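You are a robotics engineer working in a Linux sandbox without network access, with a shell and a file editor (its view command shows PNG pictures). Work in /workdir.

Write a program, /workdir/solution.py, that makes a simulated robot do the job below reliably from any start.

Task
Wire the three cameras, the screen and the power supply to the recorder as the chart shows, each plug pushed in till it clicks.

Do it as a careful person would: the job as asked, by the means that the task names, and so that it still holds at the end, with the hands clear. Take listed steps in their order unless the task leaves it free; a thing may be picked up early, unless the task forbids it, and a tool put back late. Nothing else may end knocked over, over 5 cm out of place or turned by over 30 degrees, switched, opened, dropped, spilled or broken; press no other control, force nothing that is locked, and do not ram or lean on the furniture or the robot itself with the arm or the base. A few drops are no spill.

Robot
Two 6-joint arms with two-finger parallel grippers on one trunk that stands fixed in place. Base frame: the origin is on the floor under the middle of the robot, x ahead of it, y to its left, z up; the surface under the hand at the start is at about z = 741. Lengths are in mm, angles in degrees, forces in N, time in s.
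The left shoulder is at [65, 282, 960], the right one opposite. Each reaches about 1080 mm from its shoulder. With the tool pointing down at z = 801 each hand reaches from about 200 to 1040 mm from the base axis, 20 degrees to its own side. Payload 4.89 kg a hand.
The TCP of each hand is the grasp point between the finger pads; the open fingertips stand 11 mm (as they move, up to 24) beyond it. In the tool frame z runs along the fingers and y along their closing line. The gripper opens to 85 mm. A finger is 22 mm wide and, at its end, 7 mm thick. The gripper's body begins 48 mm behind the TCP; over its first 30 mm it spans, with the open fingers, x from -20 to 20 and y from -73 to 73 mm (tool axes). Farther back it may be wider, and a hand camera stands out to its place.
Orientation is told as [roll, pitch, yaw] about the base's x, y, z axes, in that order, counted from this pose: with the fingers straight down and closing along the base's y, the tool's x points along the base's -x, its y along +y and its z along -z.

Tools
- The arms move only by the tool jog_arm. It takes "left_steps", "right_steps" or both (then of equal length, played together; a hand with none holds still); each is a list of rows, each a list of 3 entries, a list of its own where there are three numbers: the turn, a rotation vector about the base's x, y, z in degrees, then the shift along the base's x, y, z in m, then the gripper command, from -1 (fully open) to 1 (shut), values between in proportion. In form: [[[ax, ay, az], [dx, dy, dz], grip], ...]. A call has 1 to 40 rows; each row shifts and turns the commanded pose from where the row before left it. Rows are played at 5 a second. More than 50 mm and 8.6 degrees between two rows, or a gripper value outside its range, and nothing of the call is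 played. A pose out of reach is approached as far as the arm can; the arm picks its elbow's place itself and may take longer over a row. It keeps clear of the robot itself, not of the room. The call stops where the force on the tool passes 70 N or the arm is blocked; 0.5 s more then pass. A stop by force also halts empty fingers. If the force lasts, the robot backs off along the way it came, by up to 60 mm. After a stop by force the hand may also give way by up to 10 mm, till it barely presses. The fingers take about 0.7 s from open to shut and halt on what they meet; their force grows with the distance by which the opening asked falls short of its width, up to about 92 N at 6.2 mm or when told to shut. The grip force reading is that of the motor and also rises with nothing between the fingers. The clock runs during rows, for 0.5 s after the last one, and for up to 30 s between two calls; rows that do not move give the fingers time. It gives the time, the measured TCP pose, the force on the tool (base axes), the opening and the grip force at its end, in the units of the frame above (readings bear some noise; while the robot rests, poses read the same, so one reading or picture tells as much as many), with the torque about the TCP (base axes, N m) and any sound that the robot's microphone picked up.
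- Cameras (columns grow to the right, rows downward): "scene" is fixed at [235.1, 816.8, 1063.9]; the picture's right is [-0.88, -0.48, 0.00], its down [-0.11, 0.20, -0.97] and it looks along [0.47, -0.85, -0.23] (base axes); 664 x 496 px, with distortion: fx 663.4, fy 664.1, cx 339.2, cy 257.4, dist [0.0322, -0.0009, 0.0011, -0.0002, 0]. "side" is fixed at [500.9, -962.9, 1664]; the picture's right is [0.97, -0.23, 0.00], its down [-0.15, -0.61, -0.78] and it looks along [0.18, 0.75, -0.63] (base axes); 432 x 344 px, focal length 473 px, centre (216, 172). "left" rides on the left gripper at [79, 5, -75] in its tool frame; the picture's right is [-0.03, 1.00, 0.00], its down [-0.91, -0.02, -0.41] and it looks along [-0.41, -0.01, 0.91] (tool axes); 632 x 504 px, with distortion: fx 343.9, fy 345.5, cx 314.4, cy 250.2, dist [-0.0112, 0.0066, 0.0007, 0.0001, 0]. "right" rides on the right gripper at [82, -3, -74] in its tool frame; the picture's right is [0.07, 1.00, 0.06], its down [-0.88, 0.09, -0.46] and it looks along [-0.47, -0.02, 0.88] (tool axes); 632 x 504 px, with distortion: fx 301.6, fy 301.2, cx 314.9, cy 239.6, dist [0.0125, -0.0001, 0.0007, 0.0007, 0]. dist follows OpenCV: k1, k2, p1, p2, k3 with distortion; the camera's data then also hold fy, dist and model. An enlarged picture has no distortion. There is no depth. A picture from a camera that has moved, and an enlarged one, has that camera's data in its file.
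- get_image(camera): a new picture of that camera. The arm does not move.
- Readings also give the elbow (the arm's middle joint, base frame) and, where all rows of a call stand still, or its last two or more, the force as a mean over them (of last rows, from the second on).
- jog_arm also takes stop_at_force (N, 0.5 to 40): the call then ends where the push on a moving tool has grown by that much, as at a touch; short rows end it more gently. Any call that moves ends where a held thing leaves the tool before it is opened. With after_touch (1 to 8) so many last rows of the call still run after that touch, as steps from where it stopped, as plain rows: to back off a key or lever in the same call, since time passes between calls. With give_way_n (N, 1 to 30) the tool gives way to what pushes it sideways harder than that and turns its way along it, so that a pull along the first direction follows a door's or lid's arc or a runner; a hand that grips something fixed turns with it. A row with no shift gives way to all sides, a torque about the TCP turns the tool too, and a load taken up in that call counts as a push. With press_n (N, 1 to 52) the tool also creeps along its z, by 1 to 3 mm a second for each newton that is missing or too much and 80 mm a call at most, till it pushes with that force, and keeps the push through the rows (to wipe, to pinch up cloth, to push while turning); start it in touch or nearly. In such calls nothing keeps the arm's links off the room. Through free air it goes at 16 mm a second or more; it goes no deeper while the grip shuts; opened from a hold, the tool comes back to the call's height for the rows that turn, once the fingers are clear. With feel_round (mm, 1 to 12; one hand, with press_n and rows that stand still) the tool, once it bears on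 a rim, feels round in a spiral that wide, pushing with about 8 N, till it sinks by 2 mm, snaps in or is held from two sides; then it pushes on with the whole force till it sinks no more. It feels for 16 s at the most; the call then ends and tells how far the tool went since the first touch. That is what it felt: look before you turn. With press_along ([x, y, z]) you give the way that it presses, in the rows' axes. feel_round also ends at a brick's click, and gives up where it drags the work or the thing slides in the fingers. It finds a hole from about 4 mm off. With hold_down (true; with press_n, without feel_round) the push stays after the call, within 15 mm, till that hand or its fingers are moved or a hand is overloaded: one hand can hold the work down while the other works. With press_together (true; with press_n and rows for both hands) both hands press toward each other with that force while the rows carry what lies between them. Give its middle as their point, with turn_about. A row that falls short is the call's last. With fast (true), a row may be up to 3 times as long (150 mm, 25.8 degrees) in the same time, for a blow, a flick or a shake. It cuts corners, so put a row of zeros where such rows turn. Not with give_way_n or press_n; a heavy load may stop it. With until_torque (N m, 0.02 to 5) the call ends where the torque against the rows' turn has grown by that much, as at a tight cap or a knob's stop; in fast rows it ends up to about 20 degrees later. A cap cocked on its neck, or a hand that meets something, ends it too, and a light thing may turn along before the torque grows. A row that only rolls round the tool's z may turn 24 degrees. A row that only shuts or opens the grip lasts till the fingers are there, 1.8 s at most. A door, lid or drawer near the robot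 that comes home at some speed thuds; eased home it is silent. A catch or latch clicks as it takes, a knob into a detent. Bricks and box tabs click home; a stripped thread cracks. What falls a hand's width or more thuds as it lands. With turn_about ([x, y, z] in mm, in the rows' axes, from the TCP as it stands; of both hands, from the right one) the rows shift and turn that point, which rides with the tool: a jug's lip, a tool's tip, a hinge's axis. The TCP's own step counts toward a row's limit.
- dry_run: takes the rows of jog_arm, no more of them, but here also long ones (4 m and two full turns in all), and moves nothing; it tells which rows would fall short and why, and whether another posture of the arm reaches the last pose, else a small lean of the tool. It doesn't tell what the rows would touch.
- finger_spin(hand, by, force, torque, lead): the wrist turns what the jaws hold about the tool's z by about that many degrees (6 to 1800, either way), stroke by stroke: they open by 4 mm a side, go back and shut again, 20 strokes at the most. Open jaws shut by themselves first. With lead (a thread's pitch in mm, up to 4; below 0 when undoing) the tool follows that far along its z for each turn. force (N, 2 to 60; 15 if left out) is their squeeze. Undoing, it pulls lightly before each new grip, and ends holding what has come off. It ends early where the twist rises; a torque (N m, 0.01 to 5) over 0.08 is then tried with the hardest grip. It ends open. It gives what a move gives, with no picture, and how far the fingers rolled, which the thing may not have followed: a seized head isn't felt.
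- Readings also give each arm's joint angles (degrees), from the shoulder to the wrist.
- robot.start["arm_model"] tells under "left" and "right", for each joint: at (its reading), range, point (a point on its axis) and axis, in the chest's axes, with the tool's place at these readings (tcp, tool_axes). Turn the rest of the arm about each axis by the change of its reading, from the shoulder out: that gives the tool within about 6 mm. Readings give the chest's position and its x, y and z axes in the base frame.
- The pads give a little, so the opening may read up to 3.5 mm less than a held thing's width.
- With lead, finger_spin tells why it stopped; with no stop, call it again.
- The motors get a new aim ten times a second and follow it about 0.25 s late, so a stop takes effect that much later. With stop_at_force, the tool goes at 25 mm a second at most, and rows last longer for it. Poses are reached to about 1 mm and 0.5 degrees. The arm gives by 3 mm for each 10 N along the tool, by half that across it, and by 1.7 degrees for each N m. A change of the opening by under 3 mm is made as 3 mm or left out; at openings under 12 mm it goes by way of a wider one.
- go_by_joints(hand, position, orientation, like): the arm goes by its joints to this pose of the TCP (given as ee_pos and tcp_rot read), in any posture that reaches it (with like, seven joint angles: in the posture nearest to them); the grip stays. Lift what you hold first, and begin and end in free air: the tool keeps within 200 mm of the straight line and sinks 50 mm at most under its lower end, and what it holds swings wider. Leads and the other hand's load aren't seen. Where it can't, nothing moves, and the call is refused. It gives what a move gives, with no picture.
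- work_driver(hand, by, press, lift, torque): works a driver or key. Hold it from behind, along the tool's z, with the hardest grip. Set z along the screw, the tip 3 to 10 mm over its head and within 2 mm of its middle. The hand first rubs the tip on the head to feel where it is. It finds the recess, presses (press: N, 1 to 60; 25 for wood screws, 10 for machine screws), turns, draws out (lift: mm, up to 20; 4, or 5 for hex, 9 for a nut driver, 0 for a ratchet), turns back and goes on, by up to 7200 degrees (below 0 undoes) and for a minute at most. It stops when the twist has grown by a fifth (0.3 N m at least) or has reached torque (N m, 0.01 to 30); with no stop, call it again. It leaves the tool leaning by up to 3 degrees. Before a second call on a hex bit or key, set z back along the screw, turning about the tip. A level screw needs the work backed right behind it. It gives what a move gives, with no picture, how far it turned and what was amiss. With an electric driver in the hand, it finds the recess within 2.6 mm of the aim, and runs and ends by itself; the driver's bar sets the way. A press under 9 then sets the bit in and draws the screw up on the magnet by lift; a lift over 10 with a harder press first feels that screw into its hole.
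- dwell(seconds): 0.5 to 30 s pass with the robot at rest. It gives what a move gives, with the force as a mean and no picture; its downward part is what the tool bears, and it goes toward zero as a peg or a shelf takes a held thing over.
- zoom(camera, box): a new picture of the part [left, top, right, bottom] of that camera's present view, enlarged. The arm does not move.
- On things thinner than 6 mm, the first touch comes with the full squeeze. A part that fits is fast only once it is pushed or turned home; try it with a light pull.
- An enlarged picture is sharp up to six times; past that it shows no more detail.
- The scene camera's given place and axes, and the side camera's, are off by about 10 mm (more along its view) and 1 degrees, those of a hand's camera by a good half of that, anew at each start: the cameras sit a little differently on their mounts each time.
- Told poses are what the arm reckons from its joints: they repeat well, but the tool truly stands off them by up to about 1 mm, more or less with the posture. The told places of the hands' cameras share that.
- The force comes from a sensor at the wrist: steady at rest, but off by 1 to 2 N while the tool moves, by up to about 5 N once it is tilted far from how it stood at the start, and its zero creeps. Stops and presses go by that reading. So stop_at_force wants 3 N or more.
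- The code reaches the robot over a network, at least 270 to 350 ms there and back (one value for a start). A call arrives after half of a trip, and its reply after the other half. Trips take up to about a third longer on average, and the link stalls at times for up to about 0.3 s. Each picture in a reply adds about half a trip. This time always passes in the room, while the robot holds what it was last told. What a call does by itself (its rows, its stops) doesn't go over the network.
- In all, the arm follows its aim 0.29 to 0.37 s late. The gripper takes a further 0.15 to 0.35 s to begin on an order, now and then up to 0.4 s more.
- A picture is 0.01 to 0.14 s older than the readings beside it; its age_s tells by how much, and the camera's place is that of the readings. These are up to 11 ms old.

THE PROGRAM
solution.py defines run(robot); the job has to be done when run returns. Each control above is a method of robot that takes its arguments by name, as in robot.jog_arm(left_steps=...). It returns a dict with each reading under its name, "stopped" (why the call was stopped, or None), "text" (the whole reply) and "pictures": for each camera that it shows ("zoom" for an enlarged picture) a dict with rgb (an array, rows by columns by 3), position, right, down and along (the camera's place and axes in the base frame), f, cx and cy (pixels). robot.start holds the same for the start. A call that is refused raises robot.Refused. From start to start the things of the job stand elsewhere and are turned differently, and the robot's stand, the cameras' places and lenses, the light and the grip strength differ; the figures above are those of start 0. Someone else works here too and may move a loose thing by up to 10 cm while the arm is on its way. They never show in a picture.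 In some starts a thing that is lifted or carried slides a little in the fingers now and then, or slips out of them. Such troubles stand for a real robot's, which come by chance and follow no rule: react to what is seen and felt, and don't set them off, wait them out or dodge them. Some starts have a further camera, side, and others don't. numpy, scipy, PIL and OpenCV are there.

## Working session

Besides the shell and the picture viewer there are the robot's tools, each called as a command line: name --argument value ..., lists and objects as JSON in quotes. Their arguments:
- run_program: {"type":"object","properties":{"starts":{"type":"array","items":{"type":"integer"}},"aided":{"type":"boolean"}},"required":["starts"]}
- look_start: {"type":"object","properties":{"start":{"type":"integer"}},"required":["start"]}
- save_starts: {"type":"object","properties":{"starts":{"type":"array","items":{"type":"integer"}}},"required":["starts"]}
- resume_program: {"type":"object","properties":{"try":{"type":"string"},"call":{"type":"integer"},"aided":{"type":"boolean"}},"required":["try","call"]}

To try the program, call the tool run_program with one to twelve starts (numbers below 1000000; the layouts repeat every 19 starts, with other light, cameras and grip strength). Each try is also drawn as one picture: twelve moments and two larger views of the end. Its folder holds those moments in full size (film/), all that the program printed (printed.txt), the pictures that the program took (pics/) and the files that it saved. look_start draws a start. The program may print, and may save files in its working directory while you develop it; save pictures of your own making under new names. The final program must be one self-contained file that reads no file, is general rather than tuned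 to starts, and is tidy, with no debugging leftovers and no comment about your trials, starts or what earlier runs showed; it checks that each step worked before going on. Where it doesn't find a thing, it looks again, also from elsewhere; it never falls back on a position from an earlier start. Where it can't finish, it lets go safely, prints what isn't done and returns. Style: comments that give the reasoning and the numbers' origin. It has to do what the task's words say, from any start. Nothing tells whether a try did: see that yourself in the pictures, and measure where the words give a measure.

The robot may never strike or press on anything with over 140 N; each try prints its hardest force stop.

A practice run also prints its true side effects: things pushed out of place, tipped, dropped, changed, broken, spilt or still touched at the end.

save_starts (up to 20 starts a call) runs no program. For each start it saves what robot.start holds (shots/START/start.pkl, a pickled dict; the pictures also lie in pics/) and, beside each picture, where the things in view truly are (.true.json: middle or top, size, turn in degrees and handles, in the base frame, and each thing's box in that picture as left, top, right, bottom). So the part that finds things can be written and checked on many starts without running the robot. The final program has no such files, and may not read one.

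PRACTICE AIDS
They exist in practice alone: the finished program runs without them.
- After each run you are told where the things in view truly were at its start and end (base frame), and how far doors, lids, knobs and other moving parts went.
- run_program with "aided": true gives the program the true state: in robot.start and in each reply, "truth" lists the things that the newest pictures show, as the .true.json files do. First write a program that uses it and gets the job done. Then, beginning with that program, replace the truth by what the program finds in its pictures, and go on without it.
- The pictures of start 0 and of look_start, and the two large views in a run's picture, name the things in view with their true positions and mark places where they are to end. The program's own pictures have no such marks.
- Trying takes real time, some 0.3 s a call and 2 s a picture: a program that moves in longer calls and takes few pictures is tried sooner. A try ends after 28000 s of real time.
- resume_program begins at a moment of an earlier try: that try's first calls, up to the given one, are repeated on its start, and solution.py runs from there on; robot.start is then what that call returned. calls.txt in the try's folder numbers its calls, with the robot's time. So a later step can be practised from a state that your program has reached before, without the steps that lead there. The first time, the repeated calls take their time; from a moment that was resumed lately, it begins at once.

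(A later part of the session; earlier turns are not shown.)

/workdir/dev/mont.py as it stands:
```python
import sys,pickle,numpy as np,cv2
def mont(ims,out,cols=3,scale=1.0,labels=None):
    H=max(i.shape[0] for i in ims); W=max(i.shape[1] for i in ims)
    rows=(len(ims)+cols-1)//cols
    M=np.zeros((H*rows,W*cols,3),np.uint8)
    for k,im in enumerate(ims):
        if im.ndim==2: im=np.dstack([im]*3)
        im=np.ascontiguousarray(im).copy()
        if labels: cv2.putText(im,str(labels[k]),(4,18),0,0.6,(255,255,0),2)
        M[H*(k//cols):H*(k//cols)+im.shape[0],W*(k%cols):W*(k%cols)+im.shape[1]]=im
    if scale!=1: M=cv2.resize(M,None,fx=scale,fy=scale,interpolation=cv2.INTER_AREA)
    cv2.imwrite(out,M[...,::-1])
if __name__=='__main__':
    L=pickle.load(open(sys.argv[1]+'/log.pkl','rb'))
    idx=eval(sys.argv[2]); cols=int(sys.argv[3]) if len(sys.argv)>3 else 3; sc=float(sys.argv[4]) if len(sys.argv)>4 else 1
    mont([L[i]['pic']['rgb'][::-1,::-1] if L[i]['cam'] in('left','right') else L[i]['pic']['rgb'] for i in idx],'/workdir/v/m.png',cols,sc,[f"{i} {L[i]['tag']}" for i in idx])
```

```bash
cd /workdir; grep -h -E "calib .* [789] |row|jog" runs/007*/notes.txt | tr -s ' ' | sed 's/[()]//g' | cut -c1-420
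```

```text
[64] calib right 7 [-1.71 7.95 7.51 0.58 0.01 -0.16] 0.111 [7, 7, 7, 7, 7, 7]
[106] calib left 7 [ -0.1 3.31 -10.16 -0.22 -0.11 -0.15] 0.133 [7, 7, 7, 7, 7]
[106] row [745.65 20.64 746.37] -4.807004510654696 {'1': [26.5, -0.1, 40.2], 'VIDEO': [81.4, -0.2, 40.1], '12 V': [129.4, -0.1, 40. ], 'SCREEN': [244.4, -0. , 39.9], 'POWER': [384.2, 0.1, 39.7], 'STOCK': [-330.1, -0.1, 40.3], 'TILL': [-245.2, -0.1, 40.2], 'DOOR': [-160.3, 0.1, 40. ], '4': [-78.4, 0.2, 39.9], '3': [-43.4, 0.1, 39.8], '2': [-8.4, 0.2, 39.8]}
[64] calib right 7 [ 3.09 -1.46 5.94 -0.02 -0.09 0.42] 0.096 [7, 7, 7, 7, 7, 7]
[106] calib left 7 [ 0.72 1.81 11.44 0.15 -0.03 0.31] 0.153 [7, 7, 7, 7, 5]
[106] row [ 817.86 -170.18 737.03] -5.004679856055449 {'VIDEO': [81.6, 0.1, 40.2], '12 V': [129.5, 0.1, 40.2], 'SCREEN': [244.5, -0.1, 40.1], 'POWER': [384.7, -0.3, 40. ], 'STOCK': [-330.4, -0.2, 40.3], 'TILL': [-245.5, -0.2, 40. ], 'DOOR': [-160.5, -0. , 39.9], '4': [-78.5, 0.1, 39.7], '3': [-43.5, 0.2, 39.7], '2': [-8.4, 0.2, 39.6], '1': [26.6, 0.2, 40.2]}
[64] calib right 7 [ 0.25 2.31 7.37 -0.06 0.33 -0.48] 0.116 [7, 7, 7, 7, 7, 7]
[106] calib left 7 [ 1.15 2.26 -3.34 -0.4 -0.21 -0.4 ] 0.091 [7, 7, 7, 7, 7]
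[106] row [ 746.99 -129.56 740.09] -5.332170803852 {'VIDEO': [81.2, -0.4, 39.8], '12 V': [129.4, -0.3, 39.8], 'SCREEN': [244.8, -0.1, 39.7], 'POWER': [385.3, 0.2, 39.6], 'STOCK': [-330.2, -0.3, 40.2], 'DOOR': [-160.4, 0.1, 40.2], 'TILL': [-245.4, -0.1, 40.3], '4': [-78.5, 0.4, 40.2], '2': [-8.5, 0.5, 40.2], '1': [25.9, -0.5, 39.9], '3': [-43.5, 0.4, 40.2]}
[64] calib right 7 [ 3.67 1.64 -0.71 -0.1 -0.01 0.35] 0.112 [7, 7, 7, 7, 7, 7]
[106] calib left 7 [-2.24 -0.02 4.83 0.12 -0.06 -0.51] 0.165 [7, 7, 7, 7, 5]
[106] row [901.58 -12.21 737.07] -3.056739070792419 {'VIDEO': [81.9, 0.2, 40. ], '12 V': [129.9, 0.2, 40.1], 'SCREEN': [244.9, 0.1, 40.4], 'POWER': [384.6, -0.1, 40.7], 'STOCK': [-331.2, 0.3, 39.6], 'TILL': [-245.9, 0.1, 39.7], 'DOOR': [-160.8, -0.1, 39.8], '4': [-78.5, -0.3, 39.9], '1': [26.9, 0.3, 39.9], '2': [-8.3, -0.4, 40. ], '3': [-43.4, -0.3, 39.9]}
[64] calib right 7 [-0.71 -2.28 2.2 0.14 -0.13 0.27] 0.139 [7, 7, 7, 7, 7, 7]
[106] calib left 7 [-5.4 -1.77 4.91 -0.74 0.19 0.27] 0.175 [7, 7, 7, 7, 7]
[106] row [760.87 -39.39 739.78] -4.563478474089795 {'VIDEO': [81.8, 0.2, 40. ], '12 V': [129.7, 0.2, 39.9], 'SCREEN': [244.6, 0.1, 39.7], 'POWER': [384.9, -0.1, 39.3], 'STOCK': [-330.6, 0.2, 40.7], 'TILL': [-245.7, 0. , 40.4], 'DOOR': [-160.7, -0.1, 40.2], '4': [-78.7, -0.2, 40. ], '1': [26.9, 0.2, 40. ], '2': [-8.6, -0.2, 39.9], '3': [-43.6, -0.2, 39.9]}
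[76] calib right 7 [ 5.16 0.56 -1.01 -0.27 0.7 -0.04] 0.187 [7, 7, 7, 7, 7, 7]
[118] calib left 7 [ -6.48 2.34 -13.23 -0.13 0.1 -0.81] 0.123 [0, 0, 7, 6, 7]
[124] calib left 8 [ -6.84 2.3 -13.51 -0.11 0.14 -0.77] 0.16 [0, 0, 8, 7, 8]
[130] calib left 9 [ -6.83 2.45 -13.82 -0.1 0.17 -0.77] 0.181 [0, 0, 9, 8, 9]
[64] calib right 7 [ 5.92 0.11 1.27 -0.24 0.43 -0.01] 0.139 [7, 7, 7, 7, 7, 7]
[103] calib left 7 [-2.59 1.01 7.11 0.16 0.32 -0.27] 0.15 [7, 7, 7, 7, 4]
[103] row [ 889.17 -103.2 746.01] -1.2379656976803435 {'VIDEO': [81.2, 0. , 40.4], '12 V': [129.1, 0. , 40.2], 'SCREEN': [244. , -0. , 39.9], 'POWER': [383.6, -0. , 39.4], 'STOCK': [-329.8, 0. , 39.1], 'DOOR': [-159.9, -0. , 39.9], 'TILL': [-244.9, -0. , 39.5], '4': [-78. , 0. , 40.2], '1': [26.2, -0. , 40.4], '2': [-8.2, 0.1, 40.6], '3': [-43.1, 0. , 40.4]}
[64] calib right 7 [ 5.4 -0.77 -1.31 -0.07 0.11 0.3 ] 0.09 [6, 7, 7, 7, 7, 7]
[106] calib left 7 [-3.26 2.34 5.86 -0.33 -0.36 0.03] 0.152 [7, 7, 7, 7, 6]
[106] row [800.49 108.47 748.68] 1.2649772911750778 {'VIDEO': [81.4, -0. , 40.3], '12 V': [129.5, -0. , 40.2], 'SCREEN': [244.8, 0. , 40.1], 'POWER': [385.5, -0. , 39.8], 'STOCK': [-330.4, 0. , 40.5], 'TILL': [-245.6, -0.1, 40.2], 'DOOR': [-160.6, -0. , 39.9], '4': [-78.6, 0. , 39.7], '3': [-43.7, 0.1, 39.6], '2': [-8.6, 0.1, 39.5], '1': [26.3, -0.1, 40.2]}
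[64] calib right 7 [ 2.73 -1.16 -2.45 -0.08 0.06 -0.21] 0.142 [7, 7, 7, 7, 7, 7]
[106] calib left 7 [ 0.47 3.42 -5.98 0.67 0.08 0.28] 0.131 [7, 7, 7, 7, 7]
[106] row [803.13 27.23 735.99] -1.6939601908084971 {'VIDEO': [81.2, 0.2, 40.1], '12 V': [129.3, 0.2, 40.1], 'SCREEN': [244.5, -0. , 40. ], 'POWER': [384.8, -0.2, 40.1], 'STOCK': [-330.9, 0.1, 39.9], 'TILL': [-245.7, 0. , 39.9], 'DOOR': [-160.4, -0.1, 40. ], '4': [-78.1, -0.2, 40. ], '2': [-7.9, -0.3, 40. ], '1': [26.2, 0.4, 40.1], '3': [-43. , -0.2, 40. ]}
```

```bash
cd /workdir && ls && ls src dev runs && wc -l src/*.py dev/*.py && cat src/a_rig.py
```

```text
dev
pics
runs
shots
solution.py
src
start0
v
dev:
base.py
cal0.pkl
cal1.py
cal2.py
e1.py
e2.py
e3.py
e4.py
ed.py
hook.py
m1.py
mont.py
rec.py
t_lab.py
t_row.py
tri.py

runs:
003_start0
004_start0
005_start0
006_start14
006_start15
007_start11
007_start12
007_start14
007_start15
007_start16
007_start2
007_start3
007_start4
007_start6
007_start9

src:
a_rig.py
b_row.py
  250 src/a_rig.py
  272 src/b_row.py
   44 dev/base.py
   14 dev/cal1.py
   55 dev/cal2.py
   24 dev/e1.py
   16 dev/e2.py
   39 dev/e3.py
   14 dev/e4.py
    6 dev/ed.py
   36 dev/hook.py
   39 dev/m1.py
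   16 dev/mont.py
   14 dev/rec.py
    9 dev/t_lab.py
   14 dev/t_row.py
   10 dev/tri.py
  872 total
"""Wire three cameras, a screen and a power supply to a recorder, as its chart shows.

1. Find the row of devices, its sockets and their labels, and read the chart.
2. Calibrate both hand cameras on the sockets, which also places the sockets.
3. Plug by plug: survey the table, take a plug (first drawing it clear by its cord if
   the fingers have no room), measure how it sits in the fingers, push it in till it clicks.
4. Look at every socket once more and redo what is not seated.

Lengths are in mm, angles in degrees, forces in N, all in the base frame unless said otherwise.
"""
from dataclasses import dataclass
from functools import lru_cache

import cv2
import numpy as np
from PIL import Image, ImageDraw, ImageFont
from scipy import ndimage
from scipy.optimize import least_squares
from scipy.spatial.transform import Rotation

UP = np.array([0.0, 0.0, 1.0])
TABLE_HEIGHT = 741.0  # from the robot's description; it only aims the first look
SOCKET_HEIGHT = 40.0  # of a socket's middle over the foot of its device


@dataclass(frozen=True)
class Kind:
    """A type of connector, with its sizes as measured in calibrated close-ups."""
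    body: tuple    # length, width, height of the part that is held
    nose: tuple    # length, width, height of the part that goes in
    mouth: tuple   # width, height of the socket inside its frame
    round: bool
    labels: tuple  # the sockets that take it


NETWORK = Kind((30.0, 17.0, 15.0), (13.0, 12.0, 8.2), (13.0, 9.1), False,
               ("1", "2", "3", "4", "DOOR", "TILL", "STOCK"))
VIDEO = Kind((30.0, 21.0, 13.0), (9.0, 14.0, 4.6), (15.1, 5.7), False, ("SCREEN", "VIDEO"))
BARREL = Kind((30.0, 13.0, 13.0), (10.0, 5.5, 5.5), (6.4, 6.4), True, ("POWER", "12 V"))
KINDS = (NETWORK, VIDEO, BARREL)  # in the task's order: cameras, screen, and the power last
KIND_OF_SOCKET = {label: kind for kind in KINDS for label in kind.labels}


class Trouble(Exception):
    """A step did not work; the text tells which."""


# ---------------------------------------------------------------- geometry

def turned(roll=0.0, pitch=0.0, yaw=0.0):
    return Rotation.from_euler("xyz", [roll, pitch, yaw], degrees=True).as_matrix()


def tool_axes(roll=0.0, pitch=0.0, yaw=0.0):
    """The tool's axes (columns) for an orientation as the robot tells it."""
    return turned(roll, pitch, yaw) @ np.diag([-1.0, 1.0, -1.0])


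def ahead(heading):
    return turned(yaw=heading)[:, 0]


def leftward(heading):
    return turned(yaw=heading)[:, 1]


def heading_of(vector):
    return float(np.degrees(np.arctan2(vector[1], vector[0])))


def wrapped(angle):
    return (angle + 180.0) % 360.0 - 180.0


def plane_grid(middle, across, down, width, height, scale):
    """The points of a picture laid on a plane, with scale pixels to the mm."""
    columns, rows = ((np.arange(n) - (n - 1) / 2) / scale
                     for n in (int(width * scale), int(height * scale)))
    return middle + columns[None, :, None] * across + rows[:, None, None] * down


def lookup(image, pixels):
    """Values of a one-channel image at (column, row) places, interpolated."""
    return ndimage.map_coordinates(image, [pixels[..., 1], pixels[..., 0]], order=1, mode="nearest")


# ---------------------------------------------------------------- cameras and arms

class View:
    """A hand camera's picture, with the error of the camera's mount taken out."""

    def __init__(self, picture, mount_error):
        self.picture = picture
        self.rgb = picture["rgb"]
        told = np.array([picture["right"], picture["down"], picture["along"]])
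        self.eye = picture["position"] + mount_error[:3] @ told
        self.axes = Rotation.from_rotvec(mount_error[3:], degrees=True).as_matrix().T @ told

    def project(self, points):
        p = self.picture
        local = (np.asarray(points) - self.eye) @ self.axes.T
        depth = np.maximum(local[..., 2], 1.0)
        x, y = local[..., 0] / depth, local[..., 1] / depth
        if "dist" in p:
            k1, k2, p1, p2, k3 = p["dist"]
            r2 = np.minimum(x * x + y * y, 2.5)  # the polynomial holds only inside the picture
            radial = 1 + r2 * (k1 + r2 * (k2 + r2 * k3))
            x, y = (x * radial + 2 * p1 * x * y + p2 * (r2 + 2 * x * x),
                    y * radial + 2 * p2 * x * y + p1 * (r2 + 2 * y * y))
        return np.stack([p["cx"] + p["f"] * x, p["cy"] + p.get("fy", p["f"]) * y], axis=-1)

    def shows(self, points, margin=0):
        pixels = self.project(points)
        size = np.array(self.rgb.shape[1::-1])
        return np.all((pixels >= margin) & (pixels <= size - 1 - margin), axis=-1)

    def sample(self, grid):
        """The picture redrawn on a grid of points."""
        return cv2.remap(self.rgb, self.project(grid).astype(np.float32), None,
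                         cv2.INTER_LINEAR, borderMode=cv2.BORDER_REPLICATE).astype(np.float32)


class Hand:
    """One arm with its gripper and camera."""

    def __init__(self, rig, name):
        self.rig, self.name = rig, name
        self.side = 1 if name == "left" else -1
        self.opening = 85.0
        # Rows count from the commanded pose, which differs from the measured one under load.
        self.aim = self.pose()
        self.lens = rig.reply["pictures"].get(name) or rig.robot.get_image(camera=name)["pictures"][name]
        position, axes = self.aim
        self.mount_place = (self.lens["position"] - position) @ axes
        self.mount_axes = np.array([self.lens[k] for k in ("right", "down", "along")]) @ axes
        self.mount_error = np.zeros(6)  # shift and turn, in the camera's axes

    def read(self, what):
        return np.array(self.rig.reply[f"{self.name}_{what}"], dtype=float)

    def pose(self):
        return self.read("ee_pos"), tool_axes(*self.read("tcp_rot"))

    def move(self, *poses, **options):
        return self.rig.move({self: poses}, **options)

    def shift(self, by, **options):
        return self.move((self.aim[0] + by, self.aim[1]), **options)

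    def grip(self, opening):
        self.opening = opening
        self.move()

    def camera(self):
        """The camera's geometry at the present pose, without taking a picture."""
        position, axes = self.pose()
        right, down, along = self.mount_axes @ axes.T
        return View({**self.lens, "position": position + axes @ self.mount_place,
                     "right": right, "down": down, "along": along}, self.mount_error)

    def past_fingers(self, points):
        """Which sight lines pass the fingertips (x to 11, z to 24 in the tool) with room to spare."""
        position, axes = self.pose()
        eye = (self.camera().eye - position) @ axes
        rays = (points - position) @ axes - eye
        return rays[..., 0] * (24 - eye[2]) > (13 - eye[0]) * rays[..., 2]

    def look(self, points=None):
        """A new picture; with points, enlarged to the box round them. None if that is out of view."""
        if points is None:
            reply = self.rig.robot.get_image(camera=self.name)
            return View(reply["pictures"][self.name], self.mount_error)
        pixels = self.camera().project(points).reshape(-1, 2)
        size = np.array(self.lens["rgb"].shape[1::-1])
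        low, high = np.clip(pixels.min(axis=0), 0, size), np.clip(pixels.max(axis=0), 0, size)
        if min(high - low) < 12:
            return None
        box = [int(v) for v in (*np.floor(low), *np.ceil(high))]
        return View(self.rig.robot.zoom(camera=self.name, box=box)["pictures"]["zoom"], self.mount_error)

    def viewpoint(self, target, distance, axes, slant=18.0):
        """The pose from which the target lies slant degrees off the tool's z, toward the fingers.

        The picture spans about -8 to 56 degrees and the fingertips begin at 35.
        """
        ray = axes @ [-np.sin(np.radians(slant)), 0.0, np.cos(np.radians(slant))]
        return target - distance * ray - axes @ self.mount_place, axes

    def rest(self):
        """High up before its own shoulder joint, out of the other arm's way."""
        return np.array([500.0, 500.0 * self.side, 1130.0]), tool_axes()


class Rig:
    """The robot: turns poses into rows and keeps the newest readings."""

    MOST_ROWS = 40
    TURN_STEP = 8.0  # a row may turn 8.6 degrees

    def __init__(self, robot):
        self.robot, self.reply = robot, robot.start
        self.left, self.right = self.hands = Hand(self, "left"), Hand(self, "right")

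    def other(self, hand):
        return self.right if hand is self.left else self.left

    def rows(self, hand, poses, step):
        rows = []
        position, axes = hand.aim
        for new_position, new_axes in poses:
            shift = new_position - position
            turn = Rotation.from_matrix(new_axes @ axes.T).as_rotvec(degrees=True)
            count = int(max(np.linalg.norm(shift) / step, np.linalg.norm(turn) / self.TURN_STEP)) + 1
            rows += [[(turn / count).tolist(), (shift / count / 1000).tolist()]] * count
            position, axes = new_position, new_axes
        return rows

    def move(self, paths, step=45.0, **options):
        """Take each hand through its poses, step mm a row at most. False if it was stopped."""
        rows = {hand: self.rows(hand, poses, step) for hand, poses in paths.items()}
        count = max(map(len, rows.values())) + 1  # a still row lets the arm and its picture settle
        for hand, own in rows.items():
            own += [[[0.0] * 3, [0.0] * 3]] * (count - len(own))
            rows[hand] = [row + [float(1 - 2 * hand.opening / 85)] for row in own]
        for first in range(0, count, self.MOST_ROWS):
            steps = {f"{hand.name}_steps": own[first:first + self.MOST_ROWS] for hand, own in rows.items()}
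            self.reply = self.robot.jog_arm(**steps, **options)
            if self.reply["stopped"]:
                for hand in paths:  # a stop puts the commanded pose where the tool got to
                    hand.aim = hand.pose()
                return False
        for hand, poses in paths.items():
            if poses:
                hand.aim = poses[-1]
        return True

    def travel(self, paths, **options):
        """A move through free air. False unless every hand arrived."""
        arrived = self.move(paths, **options)
        for hand in paths:
            if np.linalg.norm(hand.pose()[0] - hand.aim[0]) > 4:  # poses are met to about 1 mm
                hand.aim, arrived = hand.pose(), False
        return arrived

    def bring(self, hand, pose):
        """One hand goes to a pose in free air while the other makes room."""
        other = self.other(hand)
        paths = {hand: [pose], other: [other.rest()]}
        return self.travel(paths) or (self.travel({other: [other.rest()]}) and self.travel(paths))
```

```bash
cd /workdir && cat src/b_row.py
```

```text
# ---------------------------------------------------------------- reading words

def ink_columns(ink):
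    """A word cropped to its ink and scaled to one height, as a list of softened columns."""
    rows, columns = np.nonzero(ink)
    word = ink[rows.min():rows.max() + 1, columns.min():columns.max() + 1].astype(np.float32)
    width = max(round(24 * word.shape[1] / word.shape[0]), 2)
    return cv2.GaussianBlur(cv2.resize(word, (width, 24), interpolation=cv2.INTER_AREA), (0, 0), 1.0).T


@lru_cache(maxsize=None)
def printed(word):
    """The word in bold sans-serif capitals, like those of the labels."""
    sheet = Image.new("L", (1000, 130))
    pen, font = ImageDraw.Draw(sheet), ImageFont.load_default(90)
    pen.text((15, 100), word, fill=255, font=font, anchor="ls", stroke_width=2)
    if "1" in word:  # the labels' 1 stands on a foot, which this font's lacks
        left = 15 + font.getlength(word[:word.index("1")])
        pen.rectangle([left + 8, 92, left + 50, 101], fill=255)
    return ink_columns(np.array(sheet) > 127)


def mismatch(seen, model):
    """Mean squared difference of two words after the best stretching, as fonts differ in widths."""
    costs = ((seen[:, None] - model[None]) ** 2).mean(axis=2)
    stretch = 0.02  # small against the 0.3 of two unlike columns
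    total = np.concatenate([[0.0], np.full(len(model), np.inf)])
    for cost in costs:
        entered = np.minimum(total[:-1] + 2 * cost, total[1:] + cost + stretch)
        run = np.cumsum(cost + stretch)
        total = np.concatenate([[np.inf], np.minimum.accumulate(entered - run) + run])
    return total[-1] / (len(seen) + len(model))


def read_word(ink, words):
    """Which of the words the ink shows; None if it is like none of them."""
    if not ink.any():
        return None
    seen = ink_columns(ink)
    cost, word = min((mismatch(seen, printed(word)), word) for word in words)
    NOTE('word', sorted((round(float(mismatch(seen, printed(w))), 3), w) for w in words)[:2], level=2)  # DEV
    return word if cost < 0.06 else None


def read_label(view, row, socket, words):
    """The label of a socket: letters 8 to 12 mm tall, up to 56 wide, centred 21 mm above it."""
    scale = 6
    grid = row.front_grid(socket + 21 * UP, 66, 19, scale)
    grey = cv2.GaussianBlur(view.sample(grid).min(axis=2), (0, 0), 1.0)
    middle = grey.shape[1] // 2
    core = grey[3 * scale:-3 * scale, middle - 15 * scale:middle + 15 * scale]
    ground = np.median(grey[-2 * scale:, middle - 20 * scale:middle + 20 * scale])
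    contrast = max(np.percentile(core, [2, 98]) - ground, key=abs)
    if abs(contrast) < 0.15 * ground:
        return None
    count, parts, stats, _ = cv2.connectedComponentsWithStats(((grey - ground) / contrast > 0.5).astype(np.uint8))
    letters = [k for k in range(1, count) if 6 * scale < stats[k, 3] < 15 * scale]
    # Grow the word from the middle: a space is 5 mm wide, the next label over 12 mm away.
    reach, word = 0, []
    for k in sorted(letters, key=lambda k: abs(stats[k, 0] + stats[k, 2] / 2 - middle)):
        offset = abs(stats[k, 0] + stats[k, 2] / 2 - middle)
        if offset - stats[k, 2] / 2 < reach + 8 * scale:
            reach = max(reach, offset + stats[k, 2] / 2)
            word.append(k)
    return read_word(np.isin(parts, word), words)


# ---------------------------------------------------------------- the row of devices

@dataclass
class Row:
    """The line on the table along which the devices' fronts stand."""
    foot: np.ndarray  # a point of it, near the middle of the row
    heading: float    # the way that the plugs go in

    def before(self, points):
        """How far points lie in front of the devices."""
        return (self.foot - points) @ ahead(self.heading)

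    def along(self, points):
        return (points - self.foot) @ leftward(self.heading)

    def point(self, along, before=0.0, height=0.0):
        return self.foot + along * leftward(self.heading) - before * ahead(self.heading) + height * UP

    def front_grid(self, middle, width, height, scale):
        return plane_grid(middle, -leftward(self.heading), -UP, width, height, scale)


def foot_lines(view, grid, seen, scale):
    """(length, Row) of straight edges where bright table ends at a deep dark block."""
    grey = cv2.medianBlur(view.sample(grid).mean(axis=2).astype(np.uint8), 5).astype(np.float32) + 5
    # The grid's rows run away from the robot. The recorder and the screen's foot are at
    # most half as bright as the table, and unlike a black plug they stay dark for 80 mm.
    gap, depth = int(6 * scale), int(80 * scale)
    behind = np.median([np.roll(np.where(seen, grey, 255), -k, axis=0) for k in range(gap, depth)], axis=0)
    front = np.roll(np.where(seen, grey, 0), gap, axis=0)
    fall = -np.gradient(grey, axis=0)
    edge = np.maximum(behind, np.roll(grey, -gap, axis=0)) < 0.7 * front
    edge &= fall == ndimage.maximum_filter1d(fall, 4 * gap, axis=0)
    edge[:gap] = edge[-depth:] = False
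    points, lines = grid[edge], []
    while len(points) > 100 * scale and len(lines) < 3:
        best = []
        for heading in np.arange(-35.0, 35.0, 0.5):
            reach = points @ ahead(heading)
            near = np.abs(reach[:, None] - reach[None, :]) < 3
            best = max(best, near[near.sum(axis=1).argmax()], key=np.sum)
        if best.sum() < 100 * scale:
            break
        slope = np.polyfit(points[best, 1], points[best, 0], 1)[0]
        lines.append((best.sum() / scale, Row(points[best].mean(axis=0), heading_of([1.0, -slope]))))
        points = points[~best]
    return lines


def row_guesses(rig):
    """Likely rows as seen from above, the best first, from one viewpoint after another."""
    scale = 0.5
    grid = plane_grid(np.array([830.0, 0.0, TABLE_HEIGHT]), leftward(0), ahead(0), 1400, 700, scale)
    for x, y, z in ((580, 170, 1130), (680, 260, 1180), (540, 220, 1200)):
        rig.travel({hand: [(np.array([x, y * hand.side, z], float), tool_axes(pitch=-24))] for hand in rig.hands})
        lines = []
        for hand in rig.hands:
            view = hand.look()
            lines += foot_lines(view, grid, view.shows(grid) & hand.past_fingers(grid), scale)
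        # The table's far edge can look the same, so a line loses weight the farther back it lies.
        NOTE('lines', [(n, r.foot.round(), round(r.heading, 1)) for n, r in lines])  # DEV
        for _, row in sorted(lines, key=lambda line: line[1].foot[0] - line[0])[:2]:
            yield row


def mouth_outline(kind):
    """Points and outward normals on the four sides of a socket's mouth, in picture axes."""
    points, normals = [], []
    for quarter in range(4):
        spread = np.linspace(-0.8, 0.8, 12)
        angles = (quarter + spread / 2 * kind.round) * np.pi / 2
        normal = np.stack([np.cos(angles), np.sin(angles)], axis=1)
        sideways = 0 if kind.round else spread[:, None] * normal[:, ::-1]
        points.append((normal + sideways) * kind.mouth / 2)
        normals.append(normal)
    return np.array(points), np.array(normals)


def find_mouths(view, row, middle, width, height, kind):
    """Middles of the sockets of a kind in a window on the devices' fronts, the clearest first.

    A mouth mirrors whatever lies before it, but it is always darker than its metal frame.
    """
    scale = 8
    grid = row.front_grid(middle, width, height, scale)
    grey = cv2.GaussianBlur(view.sample(grid).mean(axis=2), (0, 0), 1.3)
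    down, right = np.gradient(np.log(grey + 10) * scale)
    points, normals = mouth_outline(kind)
    score = view.shows(grid, 2).astype(np.float32)
    for side, slope in zip(points, (right, down, -right, -down)):
        # A frame's edge brightens by 50 % a mm or more, grain by under 10 %. The dilation
        # allows for the few percent that the scale is off before calibration.
        edge = cv2.dilate(np.clip((slope - 0.1) / 0.2, 0, 1).astype(np.float32), np.ones((5, 5)))
        score *= np.mean([np.roll(edge, -np.round(p * scale).astype(int), (1, 0)) for p in side], axis=0)
    score = cv2.GaussianBlur(score, (0, 0), 1.0)
    points, normals, found = points.reshape(-1, 2), normals.reshape(-1, 2), []
    steps = np.arange(-7, 7.1, 0.25)
    while score.max() > 0.45:
        spot = np.unravel_index(score.argmax(), score.shape)
        peak = score.max()  # DEV
        cv2.circle(score, (int(spot[1]), int(spot[0])), 5 * scale, 0, -1)
        profiles = lookup(grey, spot[::-1] + points[:, None] * scale + steps[:, None] * normals[:, None])
        offsets = steps[ndimage.gaussian_filter1d(profiles, 3, axis=1, order=1).argmax(axis=1)] / scale
        terms = np.hstack([normals, normals ** 2])  # the outline may shift and grow
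        fit = least_squares(lambda x: terms @ x - offsets, np.zeros(4), loss="soft_l1", f_scale=0.1)
        NOTE('mouth', kind.mouth, grid[spot].round(1), round(float(peak), 2), fit.x.round(2), np.median(np.abs(fit.fun)).round(3), level=2)  # DEV
        if np.median(np.abs(fit.fun)) < 0.15:
            found.append(grid[spot] - fit.x[0] * leftward(row.heading) - fit.x[1] * UP)
    return found


def scan_fronts(hand, row, station, sockets):
    """Add the labelled sockets within 250 mm of a station along the row."""
    for offset in (-200, -100, 0, 100, 200):
        middle = row.point(station + offset, height=SOCKET_HEIGHT)
        view = hand.look(row.front_grid(middle + 10 * UP, 170, 80, 0.1))
        if view is None:
            continue
        for kind in KINDS:
            for place in find_mouths(view, row, middle, 126, 56, kind):
                label = read_label(view, row, place, kind.labels)
                if label and label not in sockets:
                    sockets[label] = place


def find_sockets(rig):
    """The row and {label: place} of all sockets, good to about 10 mm."""
    best = {}
    for attempt, row in enumerate(row_guesses(rig)):
        sockets = {}
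        axes = tool_axes(pitch=-32 - 3 * (attempt % 3), yaw=row.heading)
        for station in (200, -200, 380, -380, 0):
            hand = rig.left if station > 0 else rig.right
            rig.bring(hand, hand.viewpoint(row.point(station, height=SOCKET_HEIGHT), 340, axes))
            scan_fronts(hand, row, station, sockets)
            NOTE('scan', station, list(sockets))  # DEV
            if len(sockets) == len(KIND_OF_SOCKET):
                return row, sockets
            if not sockets:
                break
        best = max(best, sockets, key=len)
    raise Trouble("sockets not found: " + ", ".join(sorted(set(KIND_OF_SOCKET) - set(best))))


def adjust(sightings, places):
    """Bundle adjustment: the mount's error and the places that fit (label, view, pixel) best."""
    labels = sorted({label for label, _, _ in sightings})
    start = np.concatenate([np.zeros(6)] + [places[label] for label in labels])
    # Weak priors (6 mm and 0.6 degrees for the mount) keep it solvable from few views.
    weights = 0.1 / np.array([6.0] * 3 + [0.6] * 3 + [15.0] * 3 * len(labels))

    def misses(x):
        out = []
        for label, picture, pixel in sightings:
            view, place = View(picture, x[:6]), x[6 + 3 * labels.index(label):][:3]
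            out.append((view.project(place) - pixel) * np.linalg.norm(place - view.eye) / picture["f"])
        return np.concatenate(out + [(x - start) * weights])

    fit = least_squares(misses, least_squares(misses, start).x, loss="cauchy", f_scale=0.3)
    miss = np.percentile(np.abs(fit.fun[:2 * len(sightings)]), 80)
    return fit.x[:6], dict(zip(labels, fit.x[6:].reshape(-1, 3))), miss


def calibrate(hand, row, places):
    """Find the camera's true mount from views of some sockets; returns their exact places.

    The mount shows only when the hand turns, so the views differ about all three axes.
    """
    places, sightings = dict(places), []
    views = ((300, 0, -35, 0), (300, 0, -50, 0), (290, 20, -35, 0), (290, 0, -32, 28), (340, 0, -18, 0),
             (290, 0, -32, -28), (290, -20, -35, 0), (320, 12, -42, -15), (320, -12, -42, 15))
    for count, (distance, roll, pitch, yaw) in enumerate(views, 1):
        middle = np.mean(list(places.values()), axis=0)
        axes = tool_axes(roll, pitch, row.heading + yaw)
        hand.rig.bring(hand, hand.viewpoint(middle, distance, axes, slant=min(52 + pitch, 22)))
        for label, place in places.items():
            window = (50, 40) if count < 4 else (32, 24)
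            view = hand.look(row.front_grid(place, *window, 0.5)) if hand.past_fingers(place) else None
            found = find_mouths(view, row, place, *window, KIND_OF_SOCKET[label]) if view else []
            if found:
                nearest = min(found, key=lambda mouth: np.linalg.norm(mouth - place))
                sightings.append((label, view.picture, view.project(nearest)))
        if count < 3 or not sightings:
            continue
        hand.mount_error, fitted, miss = adjust(sightings, places)
        places.update(fitted)
        seen = [sum(label == sighting[0] for sighting in sightings) for label in places]
        NOTE('calib', hand.name, count, hand.mount_error.round(2), round(miss, 3), seen)  # DEV
        if count >= 7 and miss < 0.4 and min(seen) >= 3:
            return places
    raise Trouble(f"the {hand.name} camera could not be calibrated on the sockets")


def measure_row(rig):
    """The row and {label: place} of all sockets, good to a fraction of a millimetre."""
    row, sockets = find_sockets(rig)
    order = sorted(sockets, key=lambda label: row.along(sockets[label]))
    half = len(order) // 2 + 1
    for hand, labels in ((rig.right, order[:half]), (rig.left, order[half:])):
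        sockets.update(calibrate(hand, row, {label: sockets[label] for label in labels}))
    places = np.array(list(sockets.values()))
    slope = np.polyfit(places[:, 1], places[:, 0], 1)[0]
    return Row(places.mean(axis=0) - SOCKET_HEIGHT * UP, heading_of([1.0, -slope])), sockets
```

```bash
cd /workdir && cat dev/hook.py dev/rec.py dev/ed.py dev/e4.py
```

```text
# ---- development hooks
import pickle as _pickle, time as _time, traceback as _tb
np.set_printoptions(precision=2, suppress=True, linewidth=200, legacy='1.25')
_LOG = []; _NOTES = []
def NOTE(*a, level=1):
    line = f'[{len(_LOG)}] ' + ' '.join(str(x) for x in a).replace('array', '')
    _NOTES.append((level, line))
def KEEP(tag, **data):
    _KEPT.append((len(_LOG), tag, data))
_KEPT = []
class _Rec:
    def __init__(s, robot): s._r = robot; s.start = robot.start; s.Refused = robot.Refused
    def __getattr__(s, name):
        def call(**kw):
            r = getattr(s._r, name)(**kw)
            c = dict(r); c['pictures'] = {k: {**p, 'rgb': cv2.imencode('.png', p['rgb'], [cv2.IMWRITE_PNG_COMPRESSION, 1])[1]} for k, p in r.get('pictures', {}).items()}
            _LOG.append((name, kw, c))
            if name == 'jog_arm':
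                hs = [k[:-6] for k in kw if k.endswith('_steps')]
                extra = [l for l in r['text'].split('\n') if not l.startswith(('left_', 'right_', 'chest', 'time_s', 'right joints', 'left joints'))]
                NOTE('  jog', r['time_s'], *[(h[0], r[h + '_ee_pos'], r[h + '_tcp_rot'], 'F', r[h + '_wrist_force'], 'w', r[h + '_grip_width']) for h in hs], extra, level=1 if extra else 2)
            return r
        return call
_run = run
def run(robot):
    t0 = _time.time(); c0 = _time.process_time()
    try:
        _run(_Rec(robot))
    except Exception:
        print(_tb.format_exc()[-1200:])
    finally:
        _pickle.dump((robot.start, _LOG, _KEPT), open('rec.pkl', 'wb'))
        open('notes.txt', 'w').write('\n'.join(l for v, l in _NOTES if v <= 1) + '\n')
        open('notes2.txt', 'w').write('\n'.join(l for v, l in _NOTES) + '\n')
        print('real', round(_time.time() - t0), 'cpu', round(_time.process_time() - c0))
import sys,pickle,glob,os; sys.path.insert(0,'/workdir/dev')
from mont import mont
import numpy as np, cv2
np.set_printoptions(precision=2, suppress=True, linewidth=200, legacy='1.25')
QUIET=[True]
def NOTE(*a,level=1):
    if not QUIET[0]: print(*a)
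def KEEP(*a,**k): pass
exec(''.join(open(f).read() for f in sorted(glob.glob('/workdir/src/*.py'))))
def load(d): return pickle.load(open(glob.glob(f'/workdir/runs/{d}')[0]+'/rec.pkl','rb'))
def pic(entry):
    p=dict(list(entry[2]['pictures'].values())[0]); p['rgb']=cv2.imdecode(p['rgb'],1); return p
def up(p): return (p['rgb'] if isinstance(p,dict) else p)[::-1,::-1]
def u8(a): return np.clip(a,0,255).astype(np.uint8)
def ed(f,*pairs):
    f='/workdir/'+f; s=open(f).read()
    for a,b in zip(pairs[::2],pairs[1::2]):
        assert s.count(a)==1,(s.count(a),a)
        s=s.replace(a,b)
    open(f,'w').write(s)
def run(robot):
    rig = Rig(robot)
    row, sockets = measure_row(rig)
    print(row.foot, round(row.heading,2))
    NOTE('row', row.foot, row.heading, {k: np.array([row.along(v), row.before(v), v[2]-row.foot[2]]).round(1) for k, v in sockets.items()})
    KEEP('row', foot=row.foot, heading=row.heading, sockets=sockets, left=rig.left.mount_error, right=rig.right.mount_error)
    h = rig.right
    rig.bring(h, h.viewpoint(row.point(-60,-290,260), 520, tool_axes(pitch=-50,yaw=row.heading), slant=22))
    h.look(); KEEP('chart'); h.look(row.front_grid(row.point(-60,-290,260),520,400,.1)); KEEP('chartzoom')
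    rig.travel({h:[h.viewpoint(row.point(260*h.side,200),460,tool_axes(pitch=0,yaw=row.heading),slant=12)] for h in rig.hands})
    for h in rig.hands:
        h.look(); KEEP('over',hand=h.name,pose=h.pose())
        for a in (90,430):
            h.look(plane_grid(row.point(a*h.side,200),leftward(row.heading),ahead(row.heading),380,420,.05)); KEEP('tile',hand=h.name,pose=h.pose())
```

```bash
cd /workdir && grep -v jog runs/007_start9/notes.txt | cut -c1-220 && cat runs/007_start9/printed.txt | tail -8 && grep -n "jog" runs/007_start9/notes2.txt | cut -c1-330 | tail -22
```

```text
[3] lines [(400.0, ([894.,  82., 741.]), -3.2), (152.0, ([969.,  89., 741.]), -3.6), (422.0, ([876.,  87., 741.]), -3.0), (178.0, ([1073.,   64.,  741.]), -3.9), (168.0, ([952., 202., 741.]), -3.2)]
[9] scan 200 ['1', 'VIDEO', '12 V', 'SCREEN']
[15] scan -200 ['1', 'VIDEO', '12 V', 'SCREEN', 'STOCK', 'TILL', 'DOOR', '4', '3', '2']
[21] scan 380 ['1', 'VIDEO', '12 V', 'SCREEN', 'STOCK', 'TILL', 'DOOR', '4', '3', '2']
[27] scan -380 ['1', 'VIDEO', '12 V', 'SCREEN', 'STOCK', 'TILL', 'DOOR', '4', '3', '2']
[33] scan 0 ['1', 'VIDEO', '12 V', 'SCREEN', 'STOCK', 'TILL', 'DOOR', '4', '3', '2']
[39] scan 200 ['VIDEO', '12 V', 'SCREEN', 'POWER']
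[45] scan -200 ['VIDEO', '12 V', 'SCREEN', 'POWER', 'STOCK', 'TILL', 'DOOR', '4', '3', '2', '1']
  File "solution.py", line 518, in measure_row
    sockets.update(calibrate(hand, row, {label: sockets[label] for label in labels}))
                   ~~~~~~~~~^^^^^^^^^^^^^^^^^^^^^^^^^^^^^^^^^^^^^^^^^^^^^^^^^^^^^^^^
  File "solution.py", line 509, in calibrate
    raise Trouble(f"the {hand.name} camera could not be calibrated on the sockets")
<run_path>.Trouble: the right camera could not be calibrated on the sockets

real 160 cpu 16
1:[1]   jog 1.8 ('l', [579.4, 169.6, 1130.2], [-0.2, -23.9, 0.2], 'F', [0.4, -0.2, -0.6], 'w', 85.3) ('r', [579.6, -169.9, 1130.6], [0.2, -23.8, -0.1], 'F', [0.6, -0.8, 1.3], 'w', 85.3) []
3:[4]   jog 6.2 ('l', [731.8, 293.6, 973.8], [0.1, -31.8, -2.8], 'F', [0.1, 0.0, -0.5], 'w', 85.3) ('r', [499.3, -499.8, 1129.9], [0.0, 0.0, 0.2], 'F', [-0.1, 0.3, -0.2], 'w', 85.3) []
19:[10]   jog 13.9 ('r', [715.0, -100.3, 977.2], [-0.1, -32.0, -2.8], 'F', [1.0, -1.2, 2.3], 'w', 85.3) ('l', [499.0, 500.2, 1129.5], [-0.1, 0.0, 0.1], 'F', [0.0, -0.4, 0.1], 'w', 85.3) []
44:[16]   jog 21.5 ('l', [740.7, 473.5, 973.5], [-0.1, -31.9, -2.9], 'F', [0.4, 0.2, 0.4], 'w', 85.3) ('r', [499.2, -500.1, 1130.1], [0.3, -0.2, -0.2], 'F', [0.3, -0.3, 0.1], 'w', 85.3) []
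50:[22]   jog 28.2 ('r', [706.1, -279.9, 976.3], [0.1, -32.0, -3.1], 'F', [0.7, -0.9, 2.2], 'w', 85.3) ('l', [499.3, 500.0, 1130.0], [0.0, 0.0, 0.2], 'F', [0.1, -0.1, 0.0], 'w', 85.3) []
64:[28]   jog 35.4 ('r', [725.5, 99.6, 976.3], [0.1, -32.1, -3.1], 'F', [0.7, -1.2, 2.3], 'w', 85.3) ('l', [499.3, 499.8, 1130.2], [0.0, 0.0, 0.2], 'F', [0.0, -0.5, -0.1], 'w', 85.3) []
85:[34]   jog 43.7 ('l', [740.7, 290.4, 965.7], [-0.1, -35.0, -3.1], 'F', [0.8, 0.0, -0.2], 'w', 85.3) ('r', [499.0, -498.6, 1128.7], [-0.1, -0.1, 0.0], 'F', [0.1, -0.1, 0.1], 'w', 85.3) []
103:[40]   jog 51.1 ('r', [722.4, -102.1, 967.9], [-0.1, -35.0, -3.2], 'F', [1.6, -1.4, 2.1], 'w', 85.3) ('l', [498.7, 500.3, 1130.1], [-0.1, 0.1, 0.1], 'F', [0.0, 0.2, -0.1], 'w', 85.3) []
125:[46]   jog 56.9 ('r', [755.3, -143.8, 935.1], [0.0, -35.0, -3.2], 'F', [1.3, -1.1, 2.2], 'w', 85.3) ('l', [498.9, 500.1, 1130.0], [-0.1, 0.1, 0.1], 'F', [-0.3, 0.5, 0.0], 'w', 85.3) []
126:[53]   jog 61.5 ('r', [756.0, -143.7, 964.6], [0.2, -49.8, -3.3], 'F', [2.1, -1.5, 2.8], 'w', 85.3) ('l', [498.9, 500.1, 1130.0], [-0.1, 0.1, 0.1], 'F', [-0.3, 0.6, 0.0], 'w', 85.3) []
127:[60]   jog 66.6 ('r', [765.3, -213.6, 920.9], [19.6, -35.0, -3.0], 'F', [2.6, -1.3, 0.6], 'w', 85.3) ('l', [499.1, 499.9, 1130.0], [-0.1, 0.1, 0.0], 'F', [-0.1, 0.4, 0.0], 'w', 85.3) []
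128:[67]   jog 71.6 ('r', [770.3, -201.4, 923.1], [-0.2, -32.3, 24.9], 'F', [2.3, -1.5, 0.4], 'w', 85.3) ('l', [499.0, 500.0, 1130.0], [-0.1, 0.1, 0.1], 'F', [-0.1, 0.3, 0.1], 'w', 85.3) []
129:[74]   jog 76.6 ('r', [763.3, -143.5, 979.4], [0.0, -18.0, -3.2], 'F', [0.7, -0.6, 0.8], 'w', 85.3) ('l', [499.0, 500.1, 1130.0], [-0.1, 0.1, 0.1], 'F', [-0.1, 0.2, 0.0], 'w', 85.3) []
130:[81]   jog 81.6 ('r', [781.0, -89.7, 923.1], [0.0, -31.9, -31.5], 'F', [0.7, -0.5, 3.2], 'w', 85.3) ('l', [499.0, 500.0, 1130.0], [-0.1, 0.1, 0.1], 'F', [0.0, 0.0, 0.1], 'w', 85.3) []
131:[88]   jog 86.4 ('r', [774.1, -76.9, 917.5], [-19.8, -35.0, -3.3], 'F', [0.8, -0.6, 3.8], 'w', 85.3) ('l', [499.1, 499.9, 1130.0], [-0.1, 0.1, 0.1], 'F', [0.2, 0.0, -0.1], 'w', 85.3) []
132:[95]   jog 91.4 ('r', [736.6, -155.1, 958.4], [12.0, -42.1, -18.4], 'F', [2.1, -1.2, 2.2], 'w', 85.3) ('l', [499.4, 500.1, 1130.1], [-0.1, 0.1, 0.0], 'F', [0.1, -0.5, -0.3], 'w', 85.3) []
133:[102]   jog 96.2 ('r', [736.1, -130.3, 956.8], [-11.9, -42.0, 11.7], 'F', [1.3, -1.3, 3.0], 'w', 85.3) ('l', [499.2, 500.4, 1130.0], [-0.1, 0.1, 0.1], 'F', [-0.1, -0.4, 0.1], 'w', 85.3) []
```

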